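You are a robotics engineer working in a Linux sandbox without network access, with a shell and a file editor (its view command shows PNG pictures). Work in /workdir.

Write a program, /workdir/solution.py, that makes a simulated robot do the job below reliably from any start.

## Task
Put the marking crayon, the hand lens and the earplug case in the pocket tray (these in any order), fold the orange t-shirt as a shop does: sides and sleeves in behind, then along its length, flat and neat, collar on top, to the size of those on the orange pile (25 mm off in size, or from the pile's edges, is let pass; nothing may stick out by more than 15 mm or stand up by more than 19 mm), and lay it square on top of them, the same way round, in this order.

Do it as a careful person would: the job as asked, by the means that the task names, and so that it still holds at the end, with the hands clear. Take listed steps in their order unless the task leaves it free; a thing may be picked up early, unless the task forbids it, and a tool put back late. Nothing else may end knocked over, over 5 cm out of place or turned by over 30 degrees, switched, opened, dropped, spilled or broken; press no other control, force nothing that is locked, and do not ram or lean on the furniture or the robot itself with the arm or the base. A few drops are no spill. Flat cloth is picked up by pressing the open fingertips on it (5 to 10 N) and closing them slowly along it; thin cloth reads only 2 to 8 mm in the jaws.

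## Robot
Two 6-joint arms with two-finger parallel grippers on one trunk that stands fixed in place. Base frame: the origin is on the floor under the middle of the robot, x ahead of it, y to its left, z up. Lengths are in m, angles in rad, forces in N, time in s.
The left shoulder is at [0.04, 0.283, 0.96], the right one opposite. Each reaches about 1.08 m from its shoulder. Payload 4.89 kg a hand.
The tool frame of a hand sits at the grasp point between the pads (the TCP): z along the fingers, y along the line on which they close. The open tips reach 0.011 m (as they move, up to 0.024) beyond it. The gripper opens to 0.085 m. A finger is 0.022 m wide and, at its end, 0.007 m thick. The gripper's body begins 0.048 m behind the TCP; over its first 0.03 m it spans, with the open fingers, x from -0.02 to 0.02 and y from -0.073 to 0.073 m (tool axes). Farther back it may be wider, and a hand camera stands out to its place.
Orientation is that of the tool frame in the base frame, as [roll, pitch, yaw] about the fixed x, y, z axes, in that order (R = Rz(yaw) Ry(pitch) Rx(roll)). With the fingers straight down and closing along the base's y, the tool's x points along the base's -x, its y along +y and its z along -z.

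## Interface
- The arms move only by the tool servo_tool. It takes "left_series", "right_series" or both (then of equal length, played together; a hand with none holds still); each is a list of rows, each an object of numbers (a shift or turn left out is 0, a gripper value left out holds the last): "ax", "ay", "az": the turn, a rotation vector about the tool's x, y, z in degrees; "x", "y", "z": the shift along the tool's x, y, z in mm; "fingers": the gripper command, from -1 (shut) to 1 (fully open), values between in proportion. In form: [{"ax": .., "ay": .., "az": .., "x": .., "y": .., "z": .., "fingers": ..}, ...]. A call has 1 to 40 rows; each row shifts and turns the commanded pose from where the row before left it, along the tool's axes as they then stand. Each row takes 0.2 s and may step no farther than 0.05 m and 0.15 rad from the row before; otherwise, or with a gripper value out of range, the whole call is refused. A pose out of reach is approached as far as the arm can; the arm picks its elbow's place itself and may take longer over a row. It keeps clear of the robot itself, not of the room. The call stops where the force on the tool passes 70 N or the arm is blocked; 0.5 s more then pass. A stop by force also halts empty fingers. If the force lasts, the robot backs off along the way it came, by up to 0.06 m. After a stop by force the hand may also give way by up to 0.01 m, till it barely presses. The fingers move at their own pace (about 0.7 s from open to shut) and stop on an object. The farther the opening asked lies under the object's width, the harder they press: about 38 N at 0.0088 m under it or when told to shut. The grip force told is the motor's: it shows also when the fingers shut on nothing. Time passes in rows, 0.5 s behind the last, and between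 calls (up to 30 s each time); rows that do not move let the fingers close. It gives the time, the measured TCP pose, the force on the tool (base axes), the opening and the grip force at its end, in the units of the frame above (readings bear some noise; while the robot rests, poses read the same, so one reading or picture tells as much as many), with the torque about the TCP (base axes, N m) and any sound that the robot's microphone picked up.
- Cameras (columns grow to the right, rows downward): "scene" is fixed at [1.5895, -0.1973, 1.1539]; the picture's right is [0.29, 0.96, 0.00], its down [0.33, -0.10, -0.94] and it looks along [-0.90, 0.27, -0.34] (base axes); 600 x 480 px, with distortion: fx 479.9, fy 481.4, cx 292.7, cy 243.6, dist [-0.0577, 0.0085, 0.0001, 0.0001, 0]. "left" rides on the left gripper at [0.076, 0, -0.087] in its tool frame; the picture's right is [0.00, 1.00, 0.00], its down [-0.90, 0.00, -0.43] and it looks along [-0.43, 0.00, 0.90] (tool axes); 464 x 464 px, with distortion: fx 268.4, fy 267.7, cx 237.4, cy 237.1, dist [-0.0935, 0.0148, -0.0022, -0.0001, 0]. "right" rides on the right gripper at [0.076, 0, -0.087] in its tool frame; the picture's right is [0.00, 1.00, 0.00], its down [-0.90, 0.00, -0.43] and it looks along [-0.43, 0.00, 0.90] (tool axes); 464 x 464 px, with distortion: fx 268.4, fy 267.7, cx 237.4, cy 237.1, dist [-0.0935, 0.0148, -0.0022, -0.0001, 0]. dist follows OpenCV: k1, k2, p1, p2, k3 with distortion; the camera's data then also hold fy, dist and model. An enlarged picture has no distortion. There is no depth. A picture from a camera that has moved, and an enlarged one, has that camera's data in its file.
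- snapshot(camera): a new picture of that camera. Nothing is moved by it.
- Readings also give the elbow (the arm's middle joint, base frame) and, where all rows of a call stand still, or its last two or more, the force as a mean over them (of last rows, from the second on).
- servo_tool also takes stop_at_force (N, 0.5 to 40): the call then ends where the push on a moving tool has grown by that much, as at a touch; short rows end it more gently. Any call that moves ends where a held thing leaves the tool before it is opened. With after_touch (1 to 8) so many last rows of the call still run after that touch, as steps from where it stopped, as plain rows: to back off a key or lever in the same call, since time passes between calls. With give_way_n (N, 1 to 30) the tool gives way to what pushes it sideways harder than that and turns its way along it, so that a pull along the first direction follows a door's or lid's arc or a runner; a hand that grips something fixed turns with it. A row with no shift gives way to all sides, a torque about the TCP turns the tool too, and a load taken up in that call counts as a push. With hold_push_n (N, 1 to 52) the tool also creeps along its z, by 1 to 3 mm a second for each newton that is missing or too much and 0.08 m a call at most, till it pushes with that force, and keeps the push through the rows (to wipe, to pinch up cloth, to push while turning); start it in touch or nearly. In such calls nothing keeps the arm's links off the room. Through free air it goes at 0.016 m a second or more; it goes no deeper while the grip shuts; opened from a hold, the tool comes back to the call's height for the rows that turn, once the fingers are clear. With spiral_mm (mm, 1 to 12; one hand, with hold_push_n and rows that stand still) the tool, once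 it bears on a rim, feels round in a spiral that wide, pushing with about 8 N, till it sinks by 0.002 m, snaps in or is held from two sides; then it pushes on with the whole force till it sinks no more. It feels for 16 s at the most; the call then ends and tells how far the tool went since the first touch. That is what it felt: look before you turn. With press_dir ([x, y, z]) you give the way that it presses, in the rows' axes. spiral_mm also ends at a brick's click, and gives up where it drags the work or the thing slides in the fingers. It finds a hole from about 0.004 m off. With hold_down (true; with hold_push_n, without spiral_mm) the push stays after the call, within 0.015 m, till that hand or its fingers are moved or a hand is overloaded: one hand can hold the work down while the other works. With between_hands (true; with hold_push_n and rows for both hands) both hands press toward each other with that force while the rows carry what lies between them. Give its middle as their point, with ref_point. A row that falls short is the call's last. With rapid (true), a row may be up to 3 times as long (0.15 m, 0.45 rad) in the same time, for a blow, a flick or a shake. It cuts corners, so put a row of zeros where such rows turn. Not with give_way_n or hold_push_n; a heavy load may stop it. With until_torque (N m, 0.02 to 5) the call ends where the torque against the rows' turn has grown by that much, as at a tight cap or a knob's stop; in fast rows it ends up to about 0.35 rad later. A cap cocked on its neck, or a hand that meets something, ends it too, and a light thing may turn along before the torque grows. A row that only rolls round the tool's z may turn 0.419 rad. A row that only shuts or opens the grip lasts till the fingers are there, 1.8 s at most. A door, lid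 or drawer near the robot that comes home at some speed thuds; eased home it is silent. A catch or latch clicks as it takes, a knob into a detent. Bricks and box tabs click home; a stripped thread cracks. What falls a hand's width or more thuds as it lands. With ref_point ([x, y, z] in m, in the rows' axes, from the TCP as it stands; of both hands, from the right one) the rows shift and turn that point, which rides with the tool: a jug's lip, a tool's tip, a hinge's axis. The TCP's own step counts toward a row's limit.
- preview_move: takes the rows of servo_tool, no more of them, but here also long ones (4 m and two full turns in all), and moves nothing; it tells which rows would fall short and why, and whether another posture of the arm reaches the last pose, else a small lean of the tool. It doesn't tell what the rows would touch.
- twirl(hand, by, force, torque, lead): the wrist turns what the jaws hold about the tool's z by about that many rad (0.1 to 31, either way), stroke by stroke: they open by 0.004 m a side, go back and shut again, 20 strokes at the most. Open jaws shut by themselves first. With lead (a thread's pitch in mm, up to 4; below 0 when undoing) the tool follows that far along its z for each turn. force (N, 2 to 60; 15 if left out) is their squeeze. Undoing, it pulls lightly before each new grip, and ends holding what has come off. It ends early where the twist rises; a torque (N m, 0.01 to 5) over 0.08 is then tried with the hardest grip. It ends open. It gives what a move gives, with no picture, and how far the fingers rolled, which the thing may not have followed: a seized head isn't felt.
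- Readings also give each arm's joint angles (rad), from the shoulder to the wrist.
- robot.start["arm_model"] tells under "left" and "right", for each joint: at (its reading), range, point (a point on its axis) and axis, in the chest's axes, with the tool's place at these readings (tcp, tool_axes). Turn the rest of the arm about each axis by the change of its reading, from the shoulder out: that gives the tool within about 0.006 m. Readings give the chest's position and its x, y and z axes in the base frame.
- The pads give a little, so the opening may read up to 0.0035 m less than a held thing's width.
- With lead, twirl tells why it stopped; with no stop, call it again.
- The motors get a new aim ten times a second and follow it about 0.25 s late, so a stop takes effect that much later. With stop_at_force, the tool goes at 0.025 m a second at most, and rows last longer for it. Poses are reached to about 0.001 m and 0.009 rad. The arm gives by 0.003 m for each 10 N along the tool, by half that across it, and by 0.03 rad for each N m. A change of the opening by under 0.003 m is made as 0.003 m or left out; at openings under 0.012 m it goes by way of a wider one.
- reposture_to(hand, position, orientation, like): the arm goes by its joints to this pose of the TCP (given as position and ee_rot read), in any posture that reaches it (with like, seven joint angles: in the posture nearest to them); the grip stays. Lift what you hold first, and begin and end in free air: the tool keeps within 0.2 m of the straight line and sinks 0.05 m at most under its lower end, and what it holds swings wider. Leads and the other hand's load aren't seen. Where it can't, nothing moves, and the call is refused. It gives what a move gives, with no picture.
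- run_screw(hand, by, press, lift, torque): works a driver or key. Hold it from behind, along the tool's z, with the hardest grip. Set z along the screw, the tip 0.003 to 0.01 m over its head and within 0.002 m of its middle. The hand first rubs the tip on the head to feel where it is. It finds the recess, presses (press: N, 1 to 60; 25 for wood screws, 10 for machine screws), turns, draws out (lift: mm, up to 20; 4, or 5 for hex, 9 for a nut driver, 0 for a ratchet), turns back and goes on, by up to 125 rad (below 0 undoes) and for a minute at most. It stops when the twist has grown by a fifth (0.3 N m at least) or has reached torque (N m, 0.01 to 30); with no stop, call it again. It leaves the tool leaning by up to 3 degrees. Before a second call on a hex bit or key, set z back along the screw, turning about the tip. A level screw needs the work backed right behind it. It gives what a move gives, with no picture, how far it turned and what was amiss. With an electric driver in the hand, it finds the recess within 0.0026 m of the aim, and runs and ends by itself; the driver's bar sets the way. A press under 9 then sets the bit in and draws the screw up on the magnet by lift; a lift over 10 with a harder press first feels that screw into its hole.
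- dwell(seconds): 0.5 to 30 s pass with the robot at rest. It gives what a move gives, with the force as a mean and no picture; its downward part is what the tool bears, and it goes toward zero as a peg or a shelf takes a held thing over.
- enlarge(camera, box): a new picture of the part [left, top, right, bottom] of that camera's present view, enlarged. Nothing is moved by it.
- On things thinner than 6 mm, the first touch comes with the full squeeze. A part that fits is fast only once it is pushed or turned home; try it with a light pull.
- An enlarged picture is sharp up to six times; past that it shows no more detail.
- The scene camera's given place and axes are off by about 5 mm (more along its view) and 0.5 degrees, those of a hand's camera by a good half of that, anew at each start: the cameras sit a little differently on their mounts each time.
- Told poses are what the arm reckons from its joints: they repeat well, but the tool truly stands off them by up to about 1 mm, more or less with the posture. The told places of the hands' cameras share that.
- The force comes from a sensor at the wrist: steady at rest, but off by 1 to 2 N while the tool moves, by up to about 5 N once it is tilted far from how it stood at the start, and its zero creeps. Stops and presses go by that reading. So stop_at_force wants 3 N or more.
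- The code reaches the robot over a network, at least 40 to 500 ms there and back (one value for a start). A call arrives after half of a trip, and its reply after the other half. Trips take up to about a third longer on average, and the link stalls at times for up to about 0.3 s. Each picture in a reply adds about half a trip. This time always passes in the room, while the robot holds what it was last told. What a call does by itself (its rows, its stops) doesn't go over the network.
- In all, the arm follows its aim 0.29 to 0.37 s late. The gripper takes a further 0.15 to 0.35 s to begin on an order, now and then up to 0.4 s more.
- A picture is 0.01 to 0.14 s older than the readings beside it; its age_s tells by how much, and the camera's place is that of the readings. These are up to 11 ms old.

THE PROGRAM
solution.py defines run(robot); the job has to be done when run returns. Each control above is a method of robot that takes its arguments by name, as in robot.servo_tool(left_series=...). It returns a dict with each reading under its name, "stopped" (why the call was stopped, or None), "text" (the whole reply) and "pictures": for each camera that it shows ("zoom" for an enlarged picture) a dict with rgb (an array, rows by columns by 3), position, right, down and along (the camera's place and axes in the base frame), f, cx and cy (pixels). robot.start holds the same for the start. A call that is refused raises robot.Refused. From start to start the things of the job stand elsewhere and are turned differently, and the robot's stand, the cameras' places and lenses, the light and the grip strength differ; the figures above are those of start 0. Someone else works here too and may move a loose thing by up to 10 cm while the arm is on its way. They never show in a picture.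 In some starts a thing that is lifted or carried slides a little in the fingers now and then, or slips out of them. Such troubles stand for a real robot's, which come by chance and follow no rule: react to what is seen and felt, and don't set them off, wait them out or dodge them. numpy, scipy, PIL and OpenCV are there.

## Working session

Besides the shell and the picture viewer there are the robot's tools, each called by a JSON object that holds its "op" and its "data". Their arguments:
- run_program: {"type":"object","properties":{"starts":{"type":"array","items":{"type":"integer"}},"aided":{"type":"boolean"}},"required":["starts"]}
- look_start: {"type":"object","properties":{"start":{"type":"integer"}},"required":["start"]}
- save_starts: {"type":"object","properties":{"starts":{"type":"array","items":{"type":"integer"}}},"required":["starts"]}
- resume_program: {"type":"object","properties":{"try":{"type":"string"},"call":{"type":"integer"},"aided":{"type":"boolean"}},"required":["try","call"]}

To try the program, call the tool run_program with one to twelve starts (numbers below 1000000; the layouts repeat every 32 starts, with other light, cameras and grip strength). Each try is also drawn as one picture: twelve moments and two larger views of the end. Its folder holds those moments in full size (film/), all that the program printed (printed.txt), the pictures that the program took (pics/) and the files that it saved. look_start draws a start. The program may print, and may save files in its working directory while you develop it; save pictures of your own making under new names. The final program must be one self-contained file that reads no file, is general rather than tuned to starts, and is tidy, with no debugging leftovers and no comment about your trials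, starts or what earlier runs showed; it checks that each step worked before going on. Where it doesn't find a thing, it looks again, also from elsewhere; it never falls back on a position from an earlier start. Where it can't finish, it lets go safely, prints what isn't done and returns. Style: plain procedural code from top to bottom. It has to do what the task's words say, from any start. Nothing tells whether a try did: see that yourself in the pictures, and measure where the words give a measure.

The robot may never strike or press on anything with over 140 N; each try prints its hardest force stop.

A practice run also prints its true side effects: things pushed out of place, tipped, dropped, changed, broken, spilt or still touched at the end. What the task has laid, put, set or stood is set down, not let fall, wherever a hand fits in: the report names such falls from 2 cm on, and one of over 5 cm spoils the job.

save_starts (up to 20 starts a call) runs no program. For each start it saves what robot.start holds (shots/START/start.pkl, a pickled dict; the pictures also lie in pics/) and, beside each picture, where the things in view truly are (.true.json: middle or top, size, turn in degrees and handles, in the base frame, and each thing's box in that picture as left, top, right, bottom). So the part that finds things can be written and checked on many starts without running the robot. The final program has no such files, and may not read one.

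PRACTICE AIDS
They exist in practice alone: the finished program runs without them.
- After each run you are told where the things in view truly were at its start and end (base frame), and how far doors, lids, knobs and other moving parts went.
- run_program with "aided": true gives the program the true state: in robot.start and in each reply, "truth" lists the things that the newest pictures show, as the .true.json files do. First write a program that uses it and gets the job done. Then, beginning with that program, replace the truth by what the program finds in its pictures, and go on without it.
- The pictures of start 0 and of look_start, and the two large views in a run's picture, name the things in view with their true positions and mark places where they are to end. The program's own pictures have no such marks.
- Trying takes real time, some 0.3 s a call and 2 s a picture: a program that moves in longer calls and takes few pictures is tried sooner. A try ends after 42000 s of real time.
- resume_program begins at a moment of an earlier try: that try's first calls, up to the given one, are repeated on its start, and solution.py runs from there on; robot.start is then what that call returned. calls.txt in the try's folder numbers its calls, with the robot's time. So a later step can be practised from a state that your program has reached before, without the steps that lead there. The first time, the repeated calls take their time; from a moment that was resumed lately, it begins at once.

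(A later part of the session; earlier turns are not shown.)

```bash
cd /workdir && cat src/a_base.py
```

```text
import cv2
import numpy as np
from scipy import ndimage, stats
from scipy.spatial.transform import Rotation
import os, pickle, time  #DBG

# A hand's pose is [x, y, z, yaw, lean_x, lean_y] in m and degrees: the fingers point down, are
# turned by yaw (0: closing along y, camera toward the robot) and then lean toward (lean_x, lean_y).

TABLE = 0.74
TRAY_HEIGHT = 0.03
PILE_HEIGHT = 0.039
SHIRT_LENGTH = 0.69
PRINT_WIDTH = 0.186
PRINT_TO_SHOULDER = 0.205
ITEMS = {"marking crayon": (0.09, 0.018), "earplug case": (0.055, 0.038), "hand lens": (0.055, 0.025)}
HANDS = ("left", "right")
SIDE = {"left": 1, "right": -1}
DOWN = np.diag([-1.0, 1.0, -1.0])
FULL_GAP = 0.085
OTHER = {"left": "right", "right": "left"}
OTHER_VIEWS = ((0.0, 0.0), (0.06, -0.15), (0.06, 0.15), (-0.04, -0.25), (-0.04, 0.25))
GIVE = np.array([0.00015, 0.00015, 0.0003])

state = {}
V = {}  #DBG


class Trouble(Exception):
    """A step cannot be finished."""

def log(*a):  #DBG
    with open("log.txt", "a") as f:  #DBG
        print("[%.0f|%.1f]" % (time.time() - state["t0"], state["reply"]["time"]), *[np.round(v, 3) if isinstance(v, (np.ndarray, float)) else v for v in a], file=f)  #DBG
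def st():  #DBG
    r = state["reply"]  #DBG
    return " | ".join("%s %s F%s g%.1f/%.0f" % (h[0], np.round(r[h + "_position"], 3), r[h + "_wrist_force"], r[h + "_finger_gap"] * 1000, r[h + "_grip_force"]) for h in HANDS)  #DBG
def shirt_truth():  #DBG
    for t in state.get("truth") or []:  #DBG
        if t["name"] == "orange t-shirt":  #DBG
            return t  #DBG
def film(tag):  #DBG
    state["tag"] = tag; picture("scene"); t = shirt_truth()  #DBG
    log(tag, st(), *([t.get(k) for k in ("own_corners", "neck", "top_z")] if t else []))  #DBG

# ---------------------------------------------------------------- geometry


def unit(degrees):
    return np.array([np.cos(np.radians(degrees)), np.sin(np.radians(degrees))])


def heading(v):
    return float(np.degrees(np.arctan2(v[1], v[0])))


def turned(v, degrees):
    c, s = unit(degrees)
    return np.asarray(v, float) @ np.array([[c, s], [-s, c]])


def wrap(angle, period=360):
    return (angle + period / 2) % period - period / 2


def make_pose(xy, z, yaw=0.0, lean=(0.0, 0.0)):
    return np.array([xy[0], xy[1], z, yaw, lean[0], lean[1]], float)


def at_height(pose, z):
    return np.r_[pose[:2], z, pose[3:]]


def swing(lean):
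    return cv2.Rodrigues(np.radians([lean[1], -lean[0], 0.0]))[0]


def axes_of(pose):
    c, s = unit(pose[3])
    return swing(pose[4:]) @ np.array([[c, -s, 0], [s, c, 0], [0, 0, 1]]) @ DOWN


def pose_of(position, axes):
    z = axes[:, 2]
    lean = np.degrees(np.arccos(np.clip(-z[2], -1, 1))) * unit(heading(z))
    return np.r_[position, heading((swing(lean).T @ axes @ DOWN)[:, 0]), lean]


def tip_length(gap):
    """How far the fingertips stand out beyond the TCP at this opening."""
    return float(np.interp(gap, [0.02, 0.04, 0.06, 0.085], [0.0236, 0.0219, 0.0184, 0.0104]))


def reachable(hand, pose, spare=0.004):
    """Whether the arm reaches the pose, with its wrist and camera clear of the table."""
    axes = axes_of(pose)
    base = np.array([0.06, 0.42 * SIDE[hand], 0.96])
    offset = -0.133 * SIDE[hand]
    wrist = pose[:3] - 0.242 * axes[:, 2] - base
    radius = np.hypot(wrist[0], wrist[1])
    if radius < 0.2:
        return False
    across = np.r_[unit(heading(wrist) - np.degrees(np.arcsin(offset / radius)) + 90), 0]
    outward = np.cross(axes[:, 2], across)
    outward /= np.linalg.norm(outward)
    forearm_end = wrist - offset * across - 0.1 * outward
    camera = pose[:3] + axes @ [0.076, 0, -0.087]
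    return bool(np.linalg.norm(forearm_end) < 0.816 - spare
                and outward @ axes[:, 0] < 0.965
                and base[2] + forearm_end[2] > TABLE + 0.115
                and camera[2] > TABLE + 0.055)


def outward_of(hand, xy):
    """The heading in which a lean gains the hand most reach at this spot."""
    return heading(np.asarray(xy) - [0.06, 0.29 * SIDE[hand]])


def leaned(hand, pose):
    """The pose with the least extra lean that brings it within reach."""
    options = (pose + np.r_[0, 0, 0, 0, extra * unit(outward_of(hand, pose[:2]))] for extra in range(0, 50, 2))
    return next((option for option in options if reachable(hand, option)), pose)


def tips_at(hand, xy, height, yaw, lean=(0.0, 0.0), gap=0.0, toward=None, most=74):
    """The pose with the fingertips at this height over a spot, leaning on as far as reach demands, or None."""
    toward = outward_of(hand, xy) if toward is None else toward
    for extra in range(0, most + 1, 2):
        pose = make_pose(xy, TABLE + height, yaw, np.asarray(lean) + extra * unit(toward))
        axes = axes_of(pose)
        pose[:3] -= tip_length(gap) * axes[:, 2]
        pose[2] += 0.011 * abs(axes[2, 0]) + (gap / 2 + 0.007) * abs(axes[2, 1])
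        if reachable(hand, pose):
            return pose
    return None


def level_tips(hand, xy, height, yaw, gap, lean=(0.0, 0.0), most=36):
    """As tips_at, but leaning on only square to the jaws, so that neither fingertip rises over the other."""
    toward = yaw if unit(yaw) @ unit(outward_of(hand, xy)) > 0 else yaw + 180
    return tips_at(hand, xy, height, yaw, lean, gap, toward, most)


def raised(pose, by):
    return at_height(pose, pose[2] + by)


def shifted(pose, step, up=0.0):
    return pose + np.r_[step, up, 0, 0, 0]


# ---------------------------------------------------------------- motion


def reading(hand, name):
    return np.array(state["reply"][hand + "_" + name], float)


def measured(hand):
    axes = Rotation.from_euler("xyz", reading(hand, "ee_rot")).as_matrix()
    return pose_of(reading(hand, "position"), axes)


def where(hand):
    """The pose that the hand was last sent to."""
    return state["aim"][hand].copy()


def finger_value(gap):
    return float(np.clip(2 * gap / FULL_GAP - 1, -1, 1))


def play(tracks, gaps=None, **options):
    """Runs one pose a row for each hand in tracks; gaps gives the opening of each row or of all."""
    count = len(next(iter(tracks.values())))
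    for first in range(0, count, 40):
        series = {}
        for hand, track in tracks.items():
            before, rows = state["aim"][hand], []
            gap = (gaps or {}).get(hand)
            for i, pose in enumerate(track[first:first + 40], first):
                axes = axes_of(before)
                shift = axes.T @ (pose[:3] - before[:3]) * 1000
                turn = Rotation.from_matrix(axes.T @ axes_of(pose)).as_rotvec(degrees=True)
                row = {k: round(float(v), 4) for k, v in zip(("x", "y", "z", "ax", "ay", "az"), np.r_[shift, turn])}
                if gap is not None:
                    state["gap"][hand] = gap[i] if np.ndim(gap) else gap
                    row["fingers"] = finger_value(state["gap"][hand])
                rows.append(row)
                before = pose
            series[hand + "_series"] = rows
            state["aim"][hand] = np.array(before, float)
        reply = state["reply"] = state["robot"].servo_tool(**series, **options)
        stopped = reply["stopped"]
        for hand in tracks:
            aim, now = state["aim"][hand], measured(hand)
            axes = axes_of(now)
            now[:3] -= axes @ (GIVE * (axes.T @ reading(hand, "wrist_force")))
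            now[3] = aim[3] + wrap(now[3] - aim[3])
            miss = now[:2] - aim[:2] if "hold_push_n" in options else now[:3] - aim[:3]
            if not stopped and np.linalg.norm(miss) > 0.012:
                stopped = "the %s hand fell short" % hand
                log("SHORT", hand, aim, now, reply["text"][:200].replace("\n", " "))  #DBG
            state["aim"][hand] = now
        if stopped:
            if "as much as was asked" not in stopped: log("STOP", stopped[:120], st())  #DBG
            return stopped
    return None


def move(ways, step=0.048, gaps=None, **options):
    """Moves each hand through its list of poses, the hands together. Returns why it stopped, or None."""
    turn = 20 if options.get("rapid") else 8
    tracks = {hand: [] for hand in ways}
    now = {hand: where(hand) for hand in ways}
    for goals in zip(*ways.values()):
        change = {hand: np.asarray(goal, float) - now[hand] for hand, goal in zip(ways, goals)}
        count = max(max(np.linalg.norm(d[:3]) / step, np.linalg.norm(d[3:]) / turn) for d in change.values())
        count = max(1, int(np.ceil(count)))
        for hand in ways:
            tracks[hand] += [now[hand] + change[hand] * (i + 1) / count for i in range(count)]
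            now[hand] = tracks[hand][-1]
    return play(tracks, gaps, **options)


def travel(goals, gaps=None, clear=0.885):
    """Takes empty hands to their goals by way of a clear height."""
    if any(goal is None for goal in goals.values()):
        raise Trouble("a place is out of reach")
    for rapid in (True, False, False):
        ways = {hand: [] for hand in goals}
        if any(where(hand)[2] < clear - 0.03 for hand in goals):
            for hand in goals:
                ways[hand] += [leaned(hand, at_height(where(hand), max(where(hand)[2], clear)))]
        for hand, goal in goals.items():
            ways[hand] = 2 * ways[hand] + [goal if goal[2] >= clear else leaned(hand, at_height(goal, clear))]
        stopped = move(ways, 0.11 if rapid else 0.048, gaps, rapid=rapid)
        if not stopped and any(goal[2] < clear for goal in goals.values()):
            stopped = move({hand: [goal] for hand, goal in goals.items()}, 0.025)
        if not stopped:
            return
        move({hand: [raised(where(hand), 0.03) - [0.03, 0, 0, 0, 0, 0]] for hand in goals})
    raise Trouble("the hands cannot get to their places")


def set_gaps(gaps):
    return play({hand: [where(hand)] for hand in gaps}, gaps)


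def gap_of(hand):
    return float(reading(hand, "finger_gap"))


def grips_something(hand):
    return gap_of(hand) > 0.0012 and state["gap"][hand] < gap_of(hand) - 0.001


def parking(hand):
    return make_pose((0.5, 0.6 * SIDE[hand]), 1.08)
```

```bash
cd /workdir && cat src/d_cloth.py | head -330
```

```text
# ---------------------------------------------------------------- making room


def look_over(xy, hand=None):
    """A picture from high over a spot, with the other hand out of the way."""
    hand = hand or ("left" if xy[1] > 0.08 else "right")
    travel({hand: look_down(hand, xy[1], min(xy[0] - 0.13, 0.8)), OTHER[hand]: parking(OTHER[hand])},
           {hand: FULL_GAP for hand in HANDS})
    return picture(hand)


def tray_side():
    return corners_of(state["tray"])[:, 1].min()


def pile_side():
    return corners_of(state["pile"])[:, 1].max()


def look_at_tray(expected):
    for shift in OTHER_VIEWS:
        tray = find_tray(look_over(expected + np.multiply(shift, 0.5), "left"))
        log("tray", tray)  #DBG
        if tray:
            state["tray"] = tray
            return
    raise Trouble("the tray cannot be made out")


def look_at_pile(expected, beside=None):
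    for shift in OTHER_VIEWS:
        pile = find_pile(look_over(expected + np.multiply(shift, 0.5), "right"), expected, beside)
        log("pile", pile)  #DBG
        if pile:
            state["pile"] = pile
            return
    raise Trouble("the pile cannot be made out")


def slide_tray(goal):
    """Slides the tray sideways toward a spot by its left wall: drawn from inside to the left, pushed from outside to the right."""
    for _ in range(3):
        tray = state["tray"]
        way = unit(tray["heading"] + 90)
        distance = (goal - tray["centre"]) @ way
        if abs(distance) < 0.015:
            return
        beyond, slack, yaw, gap = (-0.024, 0.01, 0, 0.0) if distance > 0 else (0.036, 0.025, -90, FULL_GAP)
        start, way = tray["centre"] + (tray["width"] / 2 + beyond) * way, np.sign(distance) * way
        spots = start, start + (abs(distance) + slack) * way
        poses = [level_tips("left", spot, 0.013, tray["heading"] + yaw, gap) for spot in spots]
        if any(pose is None for pose in poses):
            return
        travel({"left": leaned("left", raised(poses[0], 0.03))}, {"left": gap})
        if not move({"left": [poses[0]]}, 0.005, stop_at_force=4):
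            move({"left": [poses[1], shifted(poses[1], -0.006 * way)]}, 0.012)
        log("tray slid", st())  #DBG
        move({"left": [leaned("left", raised(where("left"), 0.05))]}, 0.025)
        look_at_tray(goal)


def draw_pile(goal, beside=None):
    """Slides the bare pile to a spot, with the open fingertips pressed on its middle."""
    for _ in range(3):
        centre = state["pile"]["centre"]
        distance = np.linalg.norm(goal - centre)
        if distance < 0.015:
            return
        poses = [level_tips("right", spot, PILE_HEIGHT + 0.008, 0, FULL_GAP) for spot in (centre, goal)]
        if any(pose is None for pose in poses):
            raise Trouble("the pile is out of reach")
        lean = max((pose[4:] for pose in poses), key=np.linalg.norm)
        travel({"left": parking("left")})
        travel({"right": level_tips("right", centre, PILE_HEIGHT + 0.008, 0, FULL_GAP, lean)}, {"right": FULL_GAP})
        play({"right": [where("right")] * 6}, hold_push_n=9)
        move({"right": [shifted(where("right"), (goal - centre) * (1 + 0.005 / distance))]}, 0.02, hold_push_n=9)
        log("drawn", st())  #DBG
        look_at_pile(goal, beside)


def push_pile(home):
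    """Pushes the pile back to where it stood, with the open fingertips against its foot."""
    for _ in range(6):
        pile = state["pile"]
        error = turned(home["centre"] - pile["centre"], -home["heading"])
        if error[0] < 0.02 and abs(error[1]) < 0.02:
            return
        sideways = abs(error[1]) >= max(0.02, 0.3 * error[0])
        face = 90 * np.sign(error[1]) if sideways else 0
        local = turned(error, -face)
        local[1] = np.clip(local[1], -0.25 * local[0], 0.25 * local[0])
        way, depth = home["heading"] + face, state["size"][int(sideways)] / 2
        step = turned(local, way)
        touch = pile["centre"] - turned([depth + 0.008, depth * local[1] / local[0]], way)
        spots = (touch - 0.045 * unit(way), touch + step)
        poses = [tips_at("right", spot, 0.003, way, 8 * unit(way), FULL_GAP, way, 24) for spot in spots]
        log("push", error)  #DBG
        if any(pose is None for pose in poses):
            return
        travel({"right": raised(poses[0], 0.03)}, {"right": FULL_GAP})
        if not move({"right": [poses[0]]}, 0.005, stop_at_force=6):
            move({"right": [poses[1]]}, 0.02)
        log("pushed", st())  #DBG
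        move({"right": [shifted(where("right"), -0.04 * unit(way), 0.01)]})
        look_at_pile(pile["centre"] + step)


def make_room():
    """Slides the tray, and if need be the pile, aside, so that the spread shirt fits where both hands reach it."""
    tray, room = state["tray"], SHIRT_LENGTH + 0.01
    hem = np.clip(pile_side() + room, 0.21, 0.36)
    shift = min(hem + 0.06 - tray_side(), state["ends"][1] - 0.075 - tray["centre"][1], 0.16)
    if shift > 0.02:
        way = unit(tray["heading"] + 90)
        slide_tray(tray["centre"] + way * shift / way[1])
    hem = min(hem, tray_side() - 0.05)
    shift = min(pile_side() + room - hem, state["pile"]["centre"][1] - state["ends"][0] - 0.065)
    log("room", hem, shift, state["ends"])  #DBG
    if shift > 0.015:
        draw_pile(state["pile"]["centre"] - [0, shift])
    state["hem"] = min(max(hem, pile_side() + room - 0.01), tray_side() - 0.035)


# ---------------------------------------------------------------- handling cloth
# Both hands hold the cloth along a line. A stage of that line is [x, y, height of its middle, half its
# length, heading from the right hand to the left, height of the left hand over the middle, extra lean
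# of the left hand (2) and of the right (2)].


def stage(centre, height, half, direction=90.0, tilt=0.0, leans=(0.0, 0.0, 0.0, 0.0)):
    return np.r_[centre, height, half, direction, tilt, leans]


def stage_between(left, right):
    """The stage with the fingertips at these two points (x, y, height)."""
    line = np.subtract(left, right)
    middle = np.add(left, right) / 2
    return stage(middle[:2], middle[2], np.linalg.norm(line[:2]) / 2, wrap(heading(line) - 90) + 90, line[2] / 2)


def pinch_pose(hand, spot, yaw, gap, height=0.008, lean=(0.0, 0.0)):
    """The open fingertips on a spot; the jaws are turned a little where the hand would not reach otherwise."""
    toward = np.sign(wrap(outward_of(hand, spot) - yaw, 180))
    poses = (level_tips(hand, spot, height, yaw + toward * twist, gap, lean) for twist in (0, 12, 24, 36, 48))
    pose = next((pose for pose in poses if pose is not None), None)
    if pose is None:
        raise Trouble("the cloth lies out of reach")
    return pose


def pinch(poses, gaps, press):
    """Presses the open fingertips on the cloth, shuts them along it and lifts it a little."""
    log("pinch", {h: np.round(p, 3).tolist() for h, p in poses.items()})  #DBG
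    shut = {hand: 0.0 for hand in poses}
    travel({hand: leaned(hand, raised(pose, 0.05)) for hand, pose in poses.items()}, gaps)
    move({hand: [pose] for hand, pose in poses.items()}, 0.025)
    if press:
        play({hand: [where(hand)] * 4 for hand in poses}, hold_push_n=press)
    log("down", st())  #DBG
    if max(gaps.values()) > 0.06:
        play({hand: [where(hand)] * 2 for hand in poses}, shut, hold_push_n=press)
    else:
        set_gaps(shut)
    log("shut", st())  #DBG
    play({hand: [raised(where(hand), rise) for rise in (0.008, 0.02)] for hand in poses})
    log("held", st())  #DBG
    weak = [hand for hand in poses if reading(hand, "grip_force") < 8]
    if weak:
        play({hand: [raised(where(hand), rise) for rise in (0.001, 0.002, 0.003, 0.004)] for hand in weak},
             {hand: [0.0034, 0.0034, 0.0, 0.0] for hand in weak})
        log("again", st())  #DBG
    if not all(grips_something(hand) for hand in poses):
        raise Trouble("the cloth was not caught")


def take_line(spots, yaws, gaps, heights=(0.008, 0.008), leans=((0, 0), (0, 0)), press=9):
    """Pinches up the cloth at two spots (left, right) and returns that hold."""
    poses = {hand: pinch_pose(hand, *rest) for hand, *rest in zip(HANDS, spots, yaws, gaps, heights, leans)}
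    pinch(poses, dict(zip(HANDS, gaps)), press)
    at = stage_between(*[np.r_[spot, where(hand)[2] - poses[hand][2] + height] for hand, spot, height in zip(HANDS, spots, heights)])
    return dict(stage=at, twist=[poses[hand][3] - at[4] for hand in HANDS], lean=[turned(poses[hand][4:], -at[4]) for hand in HANDS])


def hold_poses(hold, at):
    poses = {}
    for i, hand in enumerate(HANDS):
        xy = at[:2] + SIDE[hand] * at[3] * unit(at[4])
        lean = turned(hold["lean"][i], at[4]) + at[6 + 2 * i:8 + 2 * i]
        poses[hand] = tips_at(hand, xy, at[2] + SIDE[hand] * at[5], hold["twist"][i] + at[4], lean)
    return poses


def can_hold(hold, at):
    return all(pose is not None for pose in hold_poses(hold, at).values())


def carry(hold, stages, step=0.042):
    """Takes the held line through the stages."""
    way, before = [], hold["stage"]
    for goal in stages:
        count = max(1, int(np.ceil(max(np.linalg.norm((goal - before)[:3]) / step, abs(goal[4] - before[4]) / 6))))
        way += [before + (goal - before) * (i + 1) / count for i in range(count)]
        before = goal
    poses = [hold_poses(hold, at) for at in way]
    if any(pose is None for pair in poses for pose in pair.values()):
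        log("UNREACHABLE", np.array(stages))  #DBG
        raise Trouble("the cloth would have to be carried out of reach")
    stopped = move({hand: [pair[hand] for pair in poses] for hand in HANDS}, 0.0495)
    if stopped or not all(grips_something(hand) for hand in HANDS):
        raise Trouble("the cloth slipped or the hands were stopped")
    hold["stage"] = way[-1]


def pull_taut(hold):
    """Moves the hands apart, in ever smaller steps, until the cloth between them draws."""
    for _ in range(10):
        at = hold["stage"].copy()
        pull = (reading("right", "wrist_force") - reading("left", "wrist_force"))[:2] @ unit(at[4]) / 2
        log("taut", at[3] * 2, pull)  #DBG
        if pull > 1.2 or 2 * at[3] > SHIRT_LENGTH - 0.06:
            return
        at[3] += np.clip((0.31 - at[3]) / 3, 0.006, 0.018)
        carry(hold, [at])


def let_go(wipe=(0.0, 0.0), rise=0.004, hands=HANDS):
    """Opens the hands and draws them off the cloth: along it, which unrolls what was pinched up, and then upward."""
    play({hand: [raised(where(hand), up) for up in (0.0005, 0.001, 0.0015, 0.002)] for hand in hands},
         {hand: 0.03 for hand in hands})
    ways = {}
    for hand in hands:
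        options = [leaned(hand, shifted(where(hand), np.multiply(wipe, share), rise)) for share in (1, 0.8, 0.6, 0.4, 0)]
        end = next((pose for pose in options if reachable(hand, pose)), options[-1])
        ways[hand] = [end, leaned(hand, raised(end, 0.05))]
    move(ways, 0.03)


def trail(hand):
    """Lifts the cloth that one hand holds high over the table and lays it out toward that hand's side."""
    start, x, y = where(hand), state["edge"] + 0.24, state["hem"] - SHIRT_LENGTH / 2
    path = ((start[:2], 0.58), ((x, y - 0.12 * SIDE[hand]), 0.58), ((x, y + 0.2 * SIDE[hand]), 0.14), ((x, y + 0.28 * SIDE[hand]), 0.07))
    move({hand: [leaned(hand, make_pose(xy, TABLE + height, start[3])) for xy, height in path]})


def lay_down():
    """After a mishap, lowers whatever the hands still hold onto the table and lets go of it."""
    holding = [hand for hand in HANDS if grips_something(hand)]
    for hand in HANDS:
        if hand not in holding:
            move({hand: [leaned(hand, raised(where(hand), 0.06))]}, gaps={hand: FULL_GAP})
            travel({hand: parking(hand)})
    if not holding:
        return
    middle = np.mean([where(hand) for hand in holding], 0)
    if middle[2] > TABLE + 0.13 and len(holding) == 1 and "hem" in state:
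        trail(holding[0])
    elif middle[2] > TABLE + 0.13 or middle[0] < state["edge"]:
        step = np.array([state["edge"] + 0.32 - middle[0], 0.0])
        for share, z in ((0.6, max(middle[2], TABLE + 0.1)), (0.4, TABLE + 0.085)):
            move({hand: [leaned(hand, at_height(shifted(where(hand), share * step), z))] for hand in holding})
    move({hand: [leaned(hand, at_height(where(hand), TABLE + 0.036))] for hand in holding}, 0.005, stop_at_force=6)
    let_go(hands=holding)


def draw_over_edge(hold):
    """Stretches the hanging shirt, lowers it before the table and draws it flat over the table's edge."""
    pull_taut(hold)
    film(state["tag"] + "hang")  #DBG
    edge, left = state["edge"], state["hem"] - 0.018
    half = min(hold["stage"][3], (left - pile_side() - 0.035) / 2)
    y, far = left - half, min(edge + 0.49, 1.075)
    while not can_hold(hold, stage((far + 0.035, y), 0.008, half)) and far > edge + 0.3:
        far -= 0.005
    carry(hold, [stage((edge - 0.12, y), 0.1, half), stage((edge + 0.02, y), 0.05, half),
                 stage((edge + 0.27, y), 0.025, half), stage((far, y), 0.008, half)], 0.048)
    log("laid", where("left"), where("right"))  #DBG
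    let_go((0.02, 0.0))


def turn_over(spots, way):
    """Hangs the shirt from two spots along its length, so that what lies nearer falls behind, and lays its other face up."""
    hold = take_line(spots, (way - 180, way), (0.05, 0.05))
    x, half, edge = hold["stage"][0], hold["stage"][3], state["edge"]
    y = state["hem"] - 0.018 - half
    carry(hold, [stage((x + 0.05, y), 0.15, half), stage((x + 0.05, y), 0.42, half), stage((edge - 0.12, y), 0.48, half + 0.008)], 0.048)
    draw_over_edge(hold)


# ---------------------------------------------------------------- measuring the shirt
# The shirt lies along y, its hem to the left and its collar to the right.


def look_at_shirt(y, height=0.006):
    for shift in OTHER_VIEWS:
        shirt = find_shirt([look_over(np.add([0.82, y], shift))], height)
        film(state["tag"])  #DBG
        if shirt:
            return shirt
    raise Trouble("the shirt cannot be found")


def near_side(points):
    """The side of the body that is nearest to the robot: the heading of its normal and its offset."""
    hem = points[:, 1].max()
    return edge_line(points, 180, 0.05 - hem, 0.37 - hem)


def first_fold_line(shirt):
    """The near fold line of a shirt that lies face up: along its length, at a set distance from the print."""
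    points, ink = shirt["points"], shirt["ink"]
    low, high = -ink[:, 0].max(), -ink[:, 0].min()
    ways = near_side(points)[0] - 90, edge_line(ink, 90, low + 0.015, high - 0.01)[0], edge_line(points, 90, low, high + 0.1)[0]
    way = np.median(ways)
    log("ways", np.array(ways))  #DBG
    return way + 90, np.percentile(ink @ unit(way + 90), 99.5) + (state["size"][1] - PRINT_WIDTH) / 2


def lies_face_up(shirt):
    """Whether the shirt lies spread with its print up, its near side straight and its near shoulder not tucked under."""
    if shirt["ink"] is None or shirt["area"] < 0.2:
        return False
    normal, offset = first_fold_line(shirt)
    ends = ends_of(shirt["points"], normal, offset, 0.0)
    along, across = turned(shirt["points"], 90 - normal).T
    ink = turned(shirt["ink"], 90 - normal)
    flaps = [across[np.abs(along.max() - back - along) < 0.02].max() - offset for back in (0.1, 0.2, 0.3)]
    tuck = PRINT_TO_SHOULDER - np.percentile(ink[:, 0], 99) + ends[1] @ unit(normal - 90)
    log("face up?", shirt["area"], normal, np.array(flaps), "tuck", tuck, "ink", np.ptp(ink[:, 1]), np.array(ends))  #DBG
```

```bash
cd /workdir && sed -n 331,600p src/d_cloth.py
```

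```text
    return (abs(normal - 180) < 22 and 0.05 < min(flaps) and max(flaps) < 0.15 and tuck < 0.03
            and np.ptp(ink[:, 1]) > 0.65 * PRINT_WIDTH and min(end[0] for end in ends) > state["edge"] + 0.03)


def open_side(shirt):
    """The far fold (heading of its normal, offset), the body's widths from it, and the points of the open sleeve."""
    points = shirt["points"]
    top, hem = points[:, 1].min(), points[:, 1].max()
    way, far = edge_line(points, 0, top + 0.08, hem - 0.04)
    depth = far - points @ unit(way)
    widths = np.array([depth[np.abs(hem - back - points[:, 1]) < 0.02].max(initial=0) for back in (0.05, 0.15, 0.25, 0.33)])
    return way, far, widths, points[(depth > widths.max() + 0.012) & (points[:, 1] < top + 0.3)]


def has_one_side_in(shirt):
    widths, sleeve = open_side(shirt)[2:]
    log("one side?", shirt["ink"] is None, widths, len(sleeve))  #DBG
    return shirt["ink"] is None and 0.34 < widths.min() and widths.max() < 0.425 and np.ptp(widths) < 0.04 and len(sleeve) > 400


def strip_of(shirt):
    """The shirt with its sides in, as a rectangle from collar to hem, and how far its sides stray from that."""
    points = shirt["points"]
    low, high = points[:, 1].min() + 0.07, points[:, 1].max() - 0.03
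    near, far = edge_line(points, 180, -high, -low), edge_line(points, 0, low, high)
    way = (near[0] - 180 + far[0]) / 2 + 90
    along, across = turned(points, -way).T
    slices = [across[np.abs(along - place) < 0.01] for place in np.arange(along.min() + 0.05, along.max() - 0.02, 0.02)]
    sides = np.array([(part.min(), part.max()) for part in slices if len(part)])
    typical = np.median(sides, 0)
    off_middle = np.abs(across - typical.mean())
    ends = along[off_middle < 0.095].min(), along[off_middle < 0.035].max()
    strip = dict(centre=turned([np.mean(ends), typical.mean()], way), heading=way, length=ends[1] - ends[0],
                 width=typical[1] - typical[0], stray=np.abs(sides - typical).max(), points=points)
    log("strip", {k: np.round(v, 3).tolist() for k, v in strip.items() if k != "points"}, np.round((sides - typical) * 1000).astype(int).T.tolist())  #DBG
    return strip


def is_folded(shirt, shortest, longest):
    strip = strip_of(shirt)
    return shortest < strip["length"] < longest and abs(strip["width"] - state["size"][1]) < 0.04 and strip["stray"] < 0.03


def progress_of(shirt, last):
    """How many steps of the fold the shirt shows: one more than before, as many as before, or none."""
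    tests = {1: lies_face_up, 2: has_one_side_in,
             3: lambda seen: is_folded(seen, 0.63, 0.74), 4: lambda seen: is_folded(seen, 0.34, 0.44)}
    for done in (last + 1, last):
        try:
            if done in tests and tests[done](shirt):
                return done
        except Trouble:
            continue
    return 0


# ---------------------------------------------------------------- folding


def open_heap(points):
    """Lifts the heap by the hem corner at its left end and the shoulder near its right end, and draws it flat."""
    middle, edge = points.mean(0), state["edge"]
    axis = heading(np.linalg.svd(points - middle, full_matrices=False)[2][0]) % 180
    local = turned(points - middle, -axis)
    along, reach = local[:, 0].min() + 0.105, local @ unit(-35)
    corner = local[reach > reach.max() - 0.025].mean(0)
    shoulder = along, local[np.abs(local[:, 0] - along) < 0.006, 1].max() - 0.05
    height = max(0.016 - 0.006 * state["heap_tries"], 0.004)
    state["heap_tries"] += 1
    hold = take_line(middle + turned([corner, shoulder], axis), (axis - 180, axis - 90), (0.03, 0.04), (0.003, height), press=0)
    state["heap_tries"] = None
    hold["twist"] = [-180.0, -90.0]
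    lifted, half, y = hold["stage"] + 0.13 * np.eye(10)[2], hold["stage"][3] + 0.025, state["hem"] - SHIRT_LENGTH / 2
    carry(hold, [lifted, stage((edge + 0.04, y), 0.5, half - 0.005), stage((edge - 0.13, y), 0.46, half)], 0.048)
    draw_over_edge(hold)


def draw_out(points):
    """Lifts a shirt that lies short by its right end and lays it out at full length."""
    spot = points[points[:, 1] < points[:, 1].min() + 0.012]
    spot = spot[np.argmin(np.abs(spot[:, 0] - max(np.median(spot[:, 0]), state["edge"] + 0.03)))] + [0, 0.008]
    travel({"left": parking("left")})
    pinch({"right": pinch_pose("right", spot, 0, 0.045)}, {"right": 0.045}, 9)
    trail("right")
    lay_down()


def spread(shirt):
    """One step toward a shirt that lies flat and face up. Each time it is turned over, its far side hangs out."""
    points = shirt["points"]
    if state["heap_tries"] is not None and shirt["area"] < 0.14:
        return open_heap(points)
    if np.ptp(points[:, 1]) < 0.48:
        return draw_out(points)
    normal, offset = near_side(points)
    if abs(normal - 180) < 22:
        for inset in np.arange(0.025, 0.16, 0.01):
            spots = ends_of(points, normal, offset - inset, 0.018)
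            if min(spots[0][0], spots[1][0]) > state["edge"] + 0.03 and spots[0][1] - spots[1][1] > 0.44:
                return turn_over(spots, normal - 90)
    points = points[points[:, 0] > state["edge"] + 0.012]
    return turn_over([points[np.argmax(points @ unit(way))] - 0.025 * unit(way) for way in (135, 245)], 90)


def fold_first_side(shirt):
    """Turns the shirt face down about its near fold line, which leaves that side folded in."""
    normal, offset = first_fold_line(shirt)
    turn_over(ends_of(shirt["points"], normal, offset, 0.018), normal - 90)


def fold_second_side(shirt):
    """Takes the open side by its hem corner and its cuff, draws the shirt to the table's edge and folds that side over."""
    edge, gap = state["edge"], 0.036
    way, far, widths, sleeve = open_side(shirt)
    corner = ends_of(shirt["points"], way, far - widths[0] + 0.015, 0.02)[1]
    upper, lower = [sleeve[np.argmax(sleeve @ unit(way + angle))] for angle in (195, 100)]
    cuff = upper + 0.15 * (lower - upper) + 0.024 * unit(heading(lower - upper) - 90)
    if cuff[0] < edge + 0.028:
        cuff = ends_of(sleeve, 0, edge + 0.028, 0.026)[0]
    local = turned([corner, cuff], -way)
    radii = far - (state["size"][1] + np.array([-0.012, 0.002])) - local[:, 0] - gap / 2
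    spare = max(shirt["points"][:, 1].min() - pile_side() - 0.012, 0)
    ys = local[:, 1] - local[0, 1] + corner[1] - np.clip(corner[1] - 0.38, 0, spare)
    log("second", way, far, upper, lower, radii)  #DBG
    hold = take_line((corner, cuff), (way - 90, way + 90), (gap, gap))

    def arc(angle):
        c, s = unit(angle)
        return stage_between(*[(edge + 0.017 - radius * c, y, 0.016 + 0.75 * radius * s) for radius, y in zip(radii, ys)])

    carry(hold, [arc(0)], 0.025)
    carry(hold, [arc(angle) for angle in range(12, 181, 12)])
    film("Claid")  #DBG
    let_go((0.03, 0.0), 0.006)


def find_collar_end(start, way, expected):
    """Where the strip's collar end and its middle now lie, along and across a line through start."""
    view = top_view([picture("right")], 0.01)
    along, across = np.moveaxis(turned(view["xy"] - start, -way), -1, 0)
    part = coloured(view, "orange") & (np.abs(along - expected) < 0.14) & (np.abs(across) < 0.2)
    found = blobs(view, opened(view, part & ~hidden_by(view, state["pile"], PILE_HEIGHT, 0.01), 0.006), 0.002)
    if not found:
        raise Trouble("the collar cannot be made out")
    collar = along[found[0] & (np.abs(across) < 0.095)].min(initial=expected + 0.14)
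    sides = across[found[0] & (np.abs(along - collar - 0.065) < 0.012)]
    log("collar", expected, collar, sides.min(), sides.max(), start)  #DBG
    whole = len(sides) and abs(np.ptp(sides) - state["size"][1]) < 0.03
    return collar, (sides.min() + sides.max()) / 2 if whole else 0.0


def fold_length(shirt):
    """Takes the hem, draws the strip to where both hands reach its collar, and folds the hem over onto the shoulders."""
    strip = strip_of(shirt)
    length, way, gap, inset = state["size"][0] + 0.01, strip["heading"], 0.055, 0.018
    along, across = turned(strip["points"] - strip["centre"], -way).T
    sides = across[np.abs(strip["length"] / 2 - 0.05 - along) < 0.015]
    spots = [spot_of(strip, strip["length"] / 2 - inset, place) for place in (sides.min() + 0.026, sides.max() - 0.026)]
    hold = take_line(spots, (way - 90, way - 90), (gap, gap), leans=((0, 0), 30 * unit(way - 90)), press=10)
    start, half = hold["stage"][:2], hold["stage"][3]

    def at(along, height, apart=0.0, aside=0.0):
        return stage(start + turned([along, aside], way), height, half, way - 90, leans=apart * np.array([0, -12, -8, 30]))

    free = strip["length"] - inset - gap / 2 - length
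    collar, lift = min(tray_side() - 0.035 - length, -0.12) - start[1], 0.22 - start[1]
    carry(hold, [at(-0.04, 0.14, 0.6), at(lift, strip["length"] + 0.05 - lift + collar, 1)], 0.035)
    film("Dlift")  #DBG
    carry(hold, [at(collar + length - 0.03, free, 1), at(collar + 0.19, 0.17)], 0.035)
    state["tag"] = "Dlook"  #DBG
    collar, middle = find_collar_end(start, way, collar)
    end, aside = collar + length - free + 0.02, middle + 0.005
    carry(hold, [at(end + 0.04, 0.075, 0, aside), at(end, 0.018, 0, aside)], 0.03)
    film("Dlaid")  #DBG
    let_go(-0.055 * unit(way), 0.0)


def bring_pile(packet):
    """Slides the pile beside the folded shirt, where both hands reach over it."""
    look_at_pile(state["pile"]["centre"], packet)
    pile = state["pile"]
    y = packet["points"][:, 1].min() - 0.04 - (pile_side() - pile["centre"][1])
    for x in np.arange(min(state["edge"] + 0.2, pile["centre"][0]), state["edge"] + 0.09, -0.01):
        corner = np.array([x, y]) + turned([pile["length"] / 2 - 0.03, pile["width"] / 2 - 0.026], pile["heading"])
        if tips_at("left", corner, PILE_HEIGHT + 0.01, pile["heading"] - 90, 30 * unit(pile["heading"] - 90), most=4) is not None:
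            break
    draw_pile(np.array([x, y]), packet)


def stack(shirt):
    """Takes the folded shirt by shoulders and hem, turns it in the air, and lays it face up on the pile."""
    packet = strip_of(shirt)
    bring_pile(packet)
    state["tag"] = "P"  #DBG
    packet = strip_of(look_at_shirt(packet["centre"][1], 0.012))
    way, length, pile = packet["heading"], packet["length"], state["pile"]
    depth = np.clip(2 * length - SHIRT_LENGTH + 0.049, 0.123, 0.15)
    hang, half, tip = length - depth, packet["width"] / 2 - 0.028, 5 * unit(way)
    spots = [spot_of(packet, depth - (FULL_GAP + length) / 2, side * half) for side in (1, -1)]
    hold = take_line(spots, (way - 90, way - 90), (FULL_GAP, FULL_GAP), leans=(tip + 30 * unit(way - 90), tip), press=10)
    start = hold["stage"][:2]

    def over_table(along, height):
        return stage(start + along * unit(way), height, half, way + 90, leans=(-4, -16, 0, 0))

    def over_pile(along, height):
        return stage(spot_of(pile, along + 0.018 - length / 2), PILE_HEIGHT + height, half, pile["heading"] + 90.5)

    log("hang", hang, length, depth)  #DBG
    carry(hold, [over_table(0.04, 0.14), over_table(0.1, hang + 0.1)], 0.035)
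    film("Elift")  #DBG
    carry(hold, [over_pile(-0.035, hang + 0.06)], 0.03)
    film("Ehang")  #DBG
    carry(hold, [over_pile(-0.025, hang - 0.012), over_pile(hang - 0.115, 0.11),
                 over_pile(hang - 0.055, 0.05), over_pile(hang - 0.003, 0.018)], 0.028)
    film("Elaid")  #DBG
    let_go(0.1 * unit(pile["heading"]))
    state["pile_height"] = PILE_HEIGHT + 0.015


def fold_shirt():
    """Works through the steps of the fold. After each, the shirt as it then lies decides what comes next."""
    make_room()
    steps, done = (spread, fold_first_side, fold_second_side, fold_length, stack), -1
    y, state["heap_tries"] = (pile_side() + tray_side()) / 2, 0
    for _ in range(16):
        state["tag"] = "HABCDD"[done + 1]; state["tag"] += "r" * sum(t == state["tag"] for t in state.setdefault("tags", [])); state["tags"].append(state["tag"][0])  #DBG
        shirt = look_at_shirt(y)
        done = progress_of(shirt, done)
        log("STEP", done, "area", shirt["area"])  #DBG
        if time.time() - state["t0"] > V["cap"] + 900 * done: break  #DBG
        state["tag"] = "ABCDE"[done]  #DBG
        try:
            if done == 0 and state["hem"] - pile_side() < SHIRT_LENGTH - 0.06:
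                make_room()
            steps[done](shirt)
            if steps[done] is stack:
                return
        except Trouble as trouble:
            print("Trying again:", trouble)
            log("TROUBLE", trouble, st()); film("T%d" % state["n"])  #DBG
            lay_down()
        y = 0.06 if done >= 3 else state["hem"] - SHIRT_LENGTH / 2
    raise Trouble("the shirt could not be folded")
```

```bash
cd /workdir && cat src/b_vision.py
```

```text
# ---------------------------------------------------------------- vision


def picture(camera):
    reply = state["robot"].snapshot(camera=camera)
    state["truth"] = reply.get("truth"); state["n"] = state.get("n", 0) + 1  #DBG
    pickle.dump((dict(reply["pictures"][camera], camera=camera), reply.get("truth")), open("p%03d_%s_%s.pkl" % (state["n"], state.get("tag", ""), camera), "wb"))  #DBG
    return reply["pictures"][camera]


def look_down(hand, y, x=0.66):
    return leaned(hand, make_pose((x, y), 1.22, 0, (12, 0)))


def look_round(shift=(0.0, 0.0), apart=0.25):
    """A picture from each hand, from high over the table."""
    travel({hand: look_down(hand, state["middle"] + apart * SIDE[hand] + shift[1], 0.66 + shift[0]) for hand in HANDS},
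           {hand: FULL_GAP for hand in HANDS})
    return [picture(hand) for hand in HANDS]


def project(pic, points):
    """Pixels of base-frame points, and their undistorted directions in the picture."""
    d = np.asarray(points, float) - pic["position"]
    depth = np.maximum(d @ pic["along"], 1e-3)
    x, y = d @ pic["right"] / depth, d @ pic["down"] / depth
    k1, k2, p1, p2, k3 = pic["dist"]
    r2 = np.minimum(x * x + y * y, 2.5)
    gain = 1 + r2 * (k1 + r2 * (k2 + r2 * k3))
    u = x * gain + 2 * p1 * x * y + p2 * (r2 + 2 * x * x)
    v = y * gain + p1 * (r2 + 2 * y * y) + 2 * p2 * x * y
    return pic["cx"] + pic["f"] * u, pic["cy"] + pic["fy"] * v, x, y


def top_view(pics, height, box=(0.46, 1.22, -1.0, 0.9), res=0.002):
    """Hands' pictures laid on one level over the table (rows along x, columns along y), the table made white.

    Each spot is taken from the nearest camera that sees it.
    """
    x, y = np.meshgrid(np.arange(box[0], box[1], res), np.arange(box[2], box[3], res), indexing="ij")
    spots = np.stack([x, y, np.full_like(x, TABLE + height)], -1)
    rgb, eye = np.zeros(spots.shape, np.float32), np.full(spots.shape, 9.0, np.float32)
    for pic in pics:
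        u, v, right, down = project(pic, spots)
        rows, columns = pic["rgb"].shape[:2]
        clear_of_fingers = (down < 0.125) | ((np.abs(right) < 0.24) & (down < 0.5))
        use = (u > 1) & (u < columns - 2) & (v > 1) & (v < rows - 2) & clear_of_fingers
        use &= np.abs(y - pic["position"][1]) < np.abs(y - eye[..., 1])
        laid = cv2.remap(pic["rgb"], np.float32(np.clip(u, -9, 9999)), np.float32(np.clip(v, -9, 9999)), cv2.INTER_LINEAR)
        pixels = pic["rgb"][:rows * 3 // 5:3, ::3].reshape(-1, 3).astype(np.float32)
        grey = pixels[(np.ptp(pixels, axis=1) < 0.22 * pixels.max(1)) & (pixels.max(1) > 70)]
        white = np.percentile(grey, 65, axis=0) if len(grey) > 100 else np.full(3, 160.0)
        rgb[use], eye[use] = laid[use] / white, pic["position"]
    hue, saturation, value = cv2.split(cv2.cvtColor(rgb, cv2.COLOR_RGB2HSV))
    return dict(rgb=rgb, hue=hue, saturation=saturation, value=value, seen=eye[..., 2] < 9, eye=eye,
                x=x, y=y, xy=spots[..., :2], height=height, res=res)


def box_round(xy, reach):
    return xy[0] - reach, xy[0] + reach, xy[1] - reach, xy[1] + reach


def disc(view, diameter):
    n = int(diameter / view["res"]) | 1
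    return cv2.getStructuringElement(cv2.MORPH_ELLIPSE, (n, n))


def opened(view, mask, diameter):
    return cv2.morphologyEx(mask.astype(np.uint8), cv2.MORPH_OPEN, disc(view, diameter)) > 0


def closed(view, mask, diameter):
    return cv2.morphologyEx(mask.astype(np.uint8), cv2.MORPH_CLOSE, disc(view, diameter)) > 0


def grown(view, mask, margin):
    return cv2.dilate(mask.astype(np.uint8), disc(view, 2 * margin)) > 0


def coloured(view, name):
    low, high, saturation = dict(orange=(3, 36, 0.42), yellow=(37, 64, 0.45), green=(85, 170, 0.14),
                                 blue=(200, 240, 0.36), purple=(242, 352, 0.2))[name]
    return (view["hue"] > low) & (view["hue"] < high) & (view["saturation"] > saturation) & (view["value"] > 0.14)


def blobs(view, mask, least_area):
    """The connected parts of a mask with their holes filled, the largest first."""
    outlines = cv2.findContours(mask.astype(np.uint8), cv2.RETR_EXTERNAL, cv2.CHAIN_APPROX_SIMPLE)[0]
    return [cv2.drawContours(np.zeros(mask.shape, np.uint8), [outline], -1, 1, cv2.FILLED) > 0
            for outline in sorted(outlines, key=cv2.contourArea, reverse=True)
            if cv2.contourArea(outline) * view["res"] ** 2 >= least_area]


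def area_of(view, mask):
    return mask.sum() * view["res"] ** 2


def rectangle(points):
    """The least rectangle round the points; its heading is that of the long side."""
    centre, (a, b), angle = cv2.minAreaRect((points * 1000).astype(np.float32))
    if a < b:
        a, b, angle = b, a, angle + 90
    return dict(centre=np.array(centre) / 1000, length=a / 1000, width=b / 1000, heading=wrap(angle, 180))


def inside(rect, points, margin=0.0):
    local = turned(np.asarray(points) - rect["centre"], -rect["heading"])
    return (np.abs(local[..., 0]) < rect["length"] / 2 + margin) & (np.abs(local[..., 1]) < rect["width"] / 2 + margin)


def spot_of(rect, along, across=0.0):
    return rect["centre"] + turned([along, across], rect["heading"])


def corners_of(rect):
    return np.array([spot_of(rect, a * rect["length"] / 2, b * rect["width"] / 2) for a in (-1, 1) for b in (-1, 1)])


def hidden_by(view, rect, height, margin):
    """The part of a view that shows a block of this outline and height."""
    eye = view["eye"]
    scale = (eye[..., 2:] - TABLE - height) / (eye[..., 2:] - TABLE - view["height"])
    return inside(rect, view["xy"], margin) | inside(rect, eye[..., :2] + (view["xy"] - eye[..., :2]) * scale, margin)


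def wholly_seen(view, mask):
    return not (grown(view, mask, 0.006) & ~view["seen"]).any()


def edge_line(points, outward, low, high):
    """The outline's edge on one side, between two places along it: the heading of its normal and its offset."""
    local = turned(points, -outward)
    places = np.arange(low, high, 0.01)
    far = np.array([local[np.abs(local[:, 1] - place) < 0.005, 0].max(initial=-9) for place in places])
    if (far > -9).sum() < 5:
        raise Trouble("an edge of the shirt cannot be made out")
    slope, offset = stats.theilslopes(far[far > -9], places[far > -9], method="joint")[:2]
    return outward - np.degrees(np.arctan(slope)), offset / np.hypot(1, slope)


def ends_of(points, normal, offset, inset):
    """The two spots of a line that lie just inside the outline, from right to left as seen along its normal."""
    local = turned(points, -normal)
    along = local[np.abs(local[:, 0] - offset) < 0.008, 1]
    if len(along) == 0:
        raise Trouble("a fold line misses the shirt")
    return turned([offset, along.min() + inset], normal), turned([offset, along.max() - inset], normal)


def find_table_edge(pics):
    """The x of the table's near edge: the sharp line along y that all pictures have at the same place."""
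    scores = []
    for pic in pics:
        view = top_view([pic], 0.0)
        grey = cv2.blur(view["rgb"].mean(2), (21, 1))
        step = np.abs(grey[3:] - grey[:-3])
        fair = ndimage.minimum_filter(view["seen"] & (view["saturation"] < 0.2), (9, 21))[2:-1]
        sharp = step - ndimage.median_filter(step, (15, 1))
        scores.append((np.minimum(sharp, 0.03) * fair).sum(1) / np.maximum(fair.sum(1), 150))
    score = np.min([ndimage.maximum_filter1d(s, 7) for s in scores], 0) + 0.2 * np.mean(scores, 0)
    x = view["x"][2:-1, 0]
    return float(x[np.argmax(np.where(x < 0.8, score, -1))])


def find_table_end(pic, start, side):
    """The y at which the table's top ends, on going outward from start to the left (1) or right (-1)."""
    view = top_view([pic], 0.0, (state["edge"] + 0.03, state["edge"] + 0.45, start - 0.4, start + 0.4))
    colour = cv2.blur(view["rgb"], (1, 21))
    step = np.abs(colour[:, 3:] - colour[:, :-3]).max(2)
    fair = ndimage.minimum_filter(view["seen"], (21, 9))[:, 2:-1]
    sharp = np.median(np.where(fair, step - ndimage.median_filter(step, (1, 15)), 1), 0)
    beyond = (view["y"][0, 2:-1] - start) * side
    return start + side * beyond[(beyond > 0) & (sharp > 0.02)].min(initial=0.35)


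def find_tray(pic):
    view = top_view([pic], TRAY_HEIGHT - 0.004)
    for blob in blobs(view, opened(view, closed(view, coloured(view, "blue"), 0.008), 0.004), 0.012):
        rect = rectangle(view["xy"][blob])
        if 0.19 < rect["length"] < 0.26 and 0.115 < rect["width"] < 0.18 and wholly_seen(view, blob):
            return rect
    return None


def find_pile(pic, near=None, beside=None):
    """The outline of the pile of folded shirts; it is to cover the spot near, and the outline beside is no part of it."""
    view = top_view([pic], state["pile_height"] - 0.007, (0.36, 1.26, -1.1, 0.5))
    mask = coloured(view, "orange") & ~(inside(beside, view["xy"], 0.012) if beside else np.False_)
    for blob in blobs(view, opened(view, mask, 0.006), 0.06):
        rect = rectangle(view["xy"][blob])
        full = area_of(view, blob) > 0.78 * rect["length"] * rect["width"]
        if (full and rect["length"] < min(0.45, 1.55 * rect["width"]) and wholly_seen(view, blob)
                and (near is None or inside(rect, near))):
            return rect
    return None


def find_shirt(pics, height=0.006):
    """The loose shirt: the points that it covers, and those of the print on its chest."""
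    view = top_view(pics, height)
    free = ~hidden_by(view, state["pile"], PILE_HEIGHT, 0.008)
    cloth = closed(view, (coloured(view, "orange") | coloured(view, "purple")) & free, 0.008)
    found = blobs(view, opened(view, cloth, 0.006), 0.02)
    cv2.imwrite(state.get("tag", "") + ".png", np.clip(view["rgb"][..., ::-1] * 170, 0, 255).astype(np.uint8))  #DBG
    if not found:
        return None
    red, blue = view["rgb"][..., 0], view["rgb"][..., 2]
    printed = (red < 1.5 * blue) & ~grown(view, ~found[0], 0.008)
    ink = blobs(view, closed(view, opened(view, printed, 0.006), 0.03), 0.001)
    return dict(points=view["xy"][found[0]], area=area_of(view, found[0]), ink=view["xy"][ink[0]] if ink else None)


def bare_slopes(view, allowed):
    """The slopes of brightness along x and y on the bare table, and on whatever without colour lies on the cloth."""
    cloth = coloured(view, "orange")
    others = np.any([coloured(view, name) for name in ("yellow", "green", "blue", "purple")], 0)
    others = grown(view, closed(view, opened(view, others, 0.007), 0.03) | ~view["seen"], 0.007)
    on_cloth = grown(view, opened(view, ndimage.binary_fill_holes(cloth) & ~cloth, 0.014), 0.004)
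    bare = allowed & ~others & (on_cloth | ~grown(view, closed(view, opened(view, cloth, 0.007), 0.012), 0.007))
    grey = cv2.GaussianBlur(np.minimum(view["rgb"].mean(2), 1.3), (0, 0), 0.0012 / view["res"])
    return [slope * bare / view["res"] for slope in np.gradient(grey)]


def find_lens(view, allowed):
    """The middle and heading of the hand lens: the spot with sharp edges in all directions, fitted with its outline."""
    gx, gy = bare_slopes(view, allowed & (view["x"] > state["edge"] + 0.01))
    xx, xy, yy = [cv2.GaussianBlur(product, (0, 0), 0.011 / view["res"]) for product in (gx * gx, gx * gy, gy * gy)]
    score = ((xx + yy) / 2 - np.hypot((xx - yy) / 2, xy)) * allowed
    state["score"] = max(score.max(), 0) ** 0.5  #DBG
    if score.max() < 24 ** 2:
        return None
    outline = [(np.array([-0.016, 0]) + 0.0115 * unit(normal), normal) for normal in range(60, 301, 30)]
    outline += [((along, 0.0105 * side), 90) for along in np.linspace(0.002, 0.024, 5) for side in (1, -1)]
    outline += [((0.027, across), 0) for across in (-0.006, 0, 0.006)]
    steps = np.arange(-0.024, 0.0241, 0.0015)
    middles = view["xy"].reshape(-1, 2)[np.argmax(score)] + np.stack(np.meshgrid(steps, steps), -1).reshape(-1, 2)

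    def edge(angle, point, normal):
        index = (middles + turned(point, angle) - view["xy"][0, 0]).T / view["res"]
        slope = np.array([ndimage.map_coordinates(g, index, order=1) for g in (gx, gy)])
        return np.sqrt(np.abs(unit(angle + normal) @ slope))

    fits = {angle: sum(edge(angle, *mark) for mark in outline) for angle in range(0, 360, 4)}
    angle = max(fits, key=lambda angle: fits[angle].max())
    return middles[np.argmax(fits[angle])], wrap(angle, 180)


def find_item(view, name, allowed):
    """The outline of a small item among the allowed spots of a view, or None."""
    length, width = ITEMS[name]
    if name == "hand lens":
        lens = find_lens(view, allowed)
        return lens and dict(centre=lens[0], heading=lens[1], length=length, width=width)
    mask = coloured(view, "green" if name == "earplug case" else "yellow") & allowed
    for blob in blobs(view, grown(view, mask, 0.004), 0.3 * length * width):
        rect = rectangle(view["xy"][blob & mask])
        if 0.45 * length < rect["length"] < 1.5 * length and rect["width"] > width - 0.011:
            return dict(rect, length=length, width=width)
    return None


def items_in_tray(view):
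    """The names of the small things in the tray. The lens shows on its blue floor as a patch of steel and black."""
    tray, names = state["tray"], []
    patch = inside(tray, view["xy"], -0.018) & ((view["saturation"] < 0.24) | (view["value"] < 0.25))
    for name in ("marking crayon", "earplug case"):
        item = find_item(view, name, inside(tray, view["xy"], 0.05))
        if item and inside(tray, item["centre"], -0.01):
            names.append(name)
            patch &= ~inside(item, view["xy"], 0.007)
    if 0.0004 < area_of(view, opened(view, patch, 0.006)) < 0.0025:
        names.append("hand lens")
    return names
```

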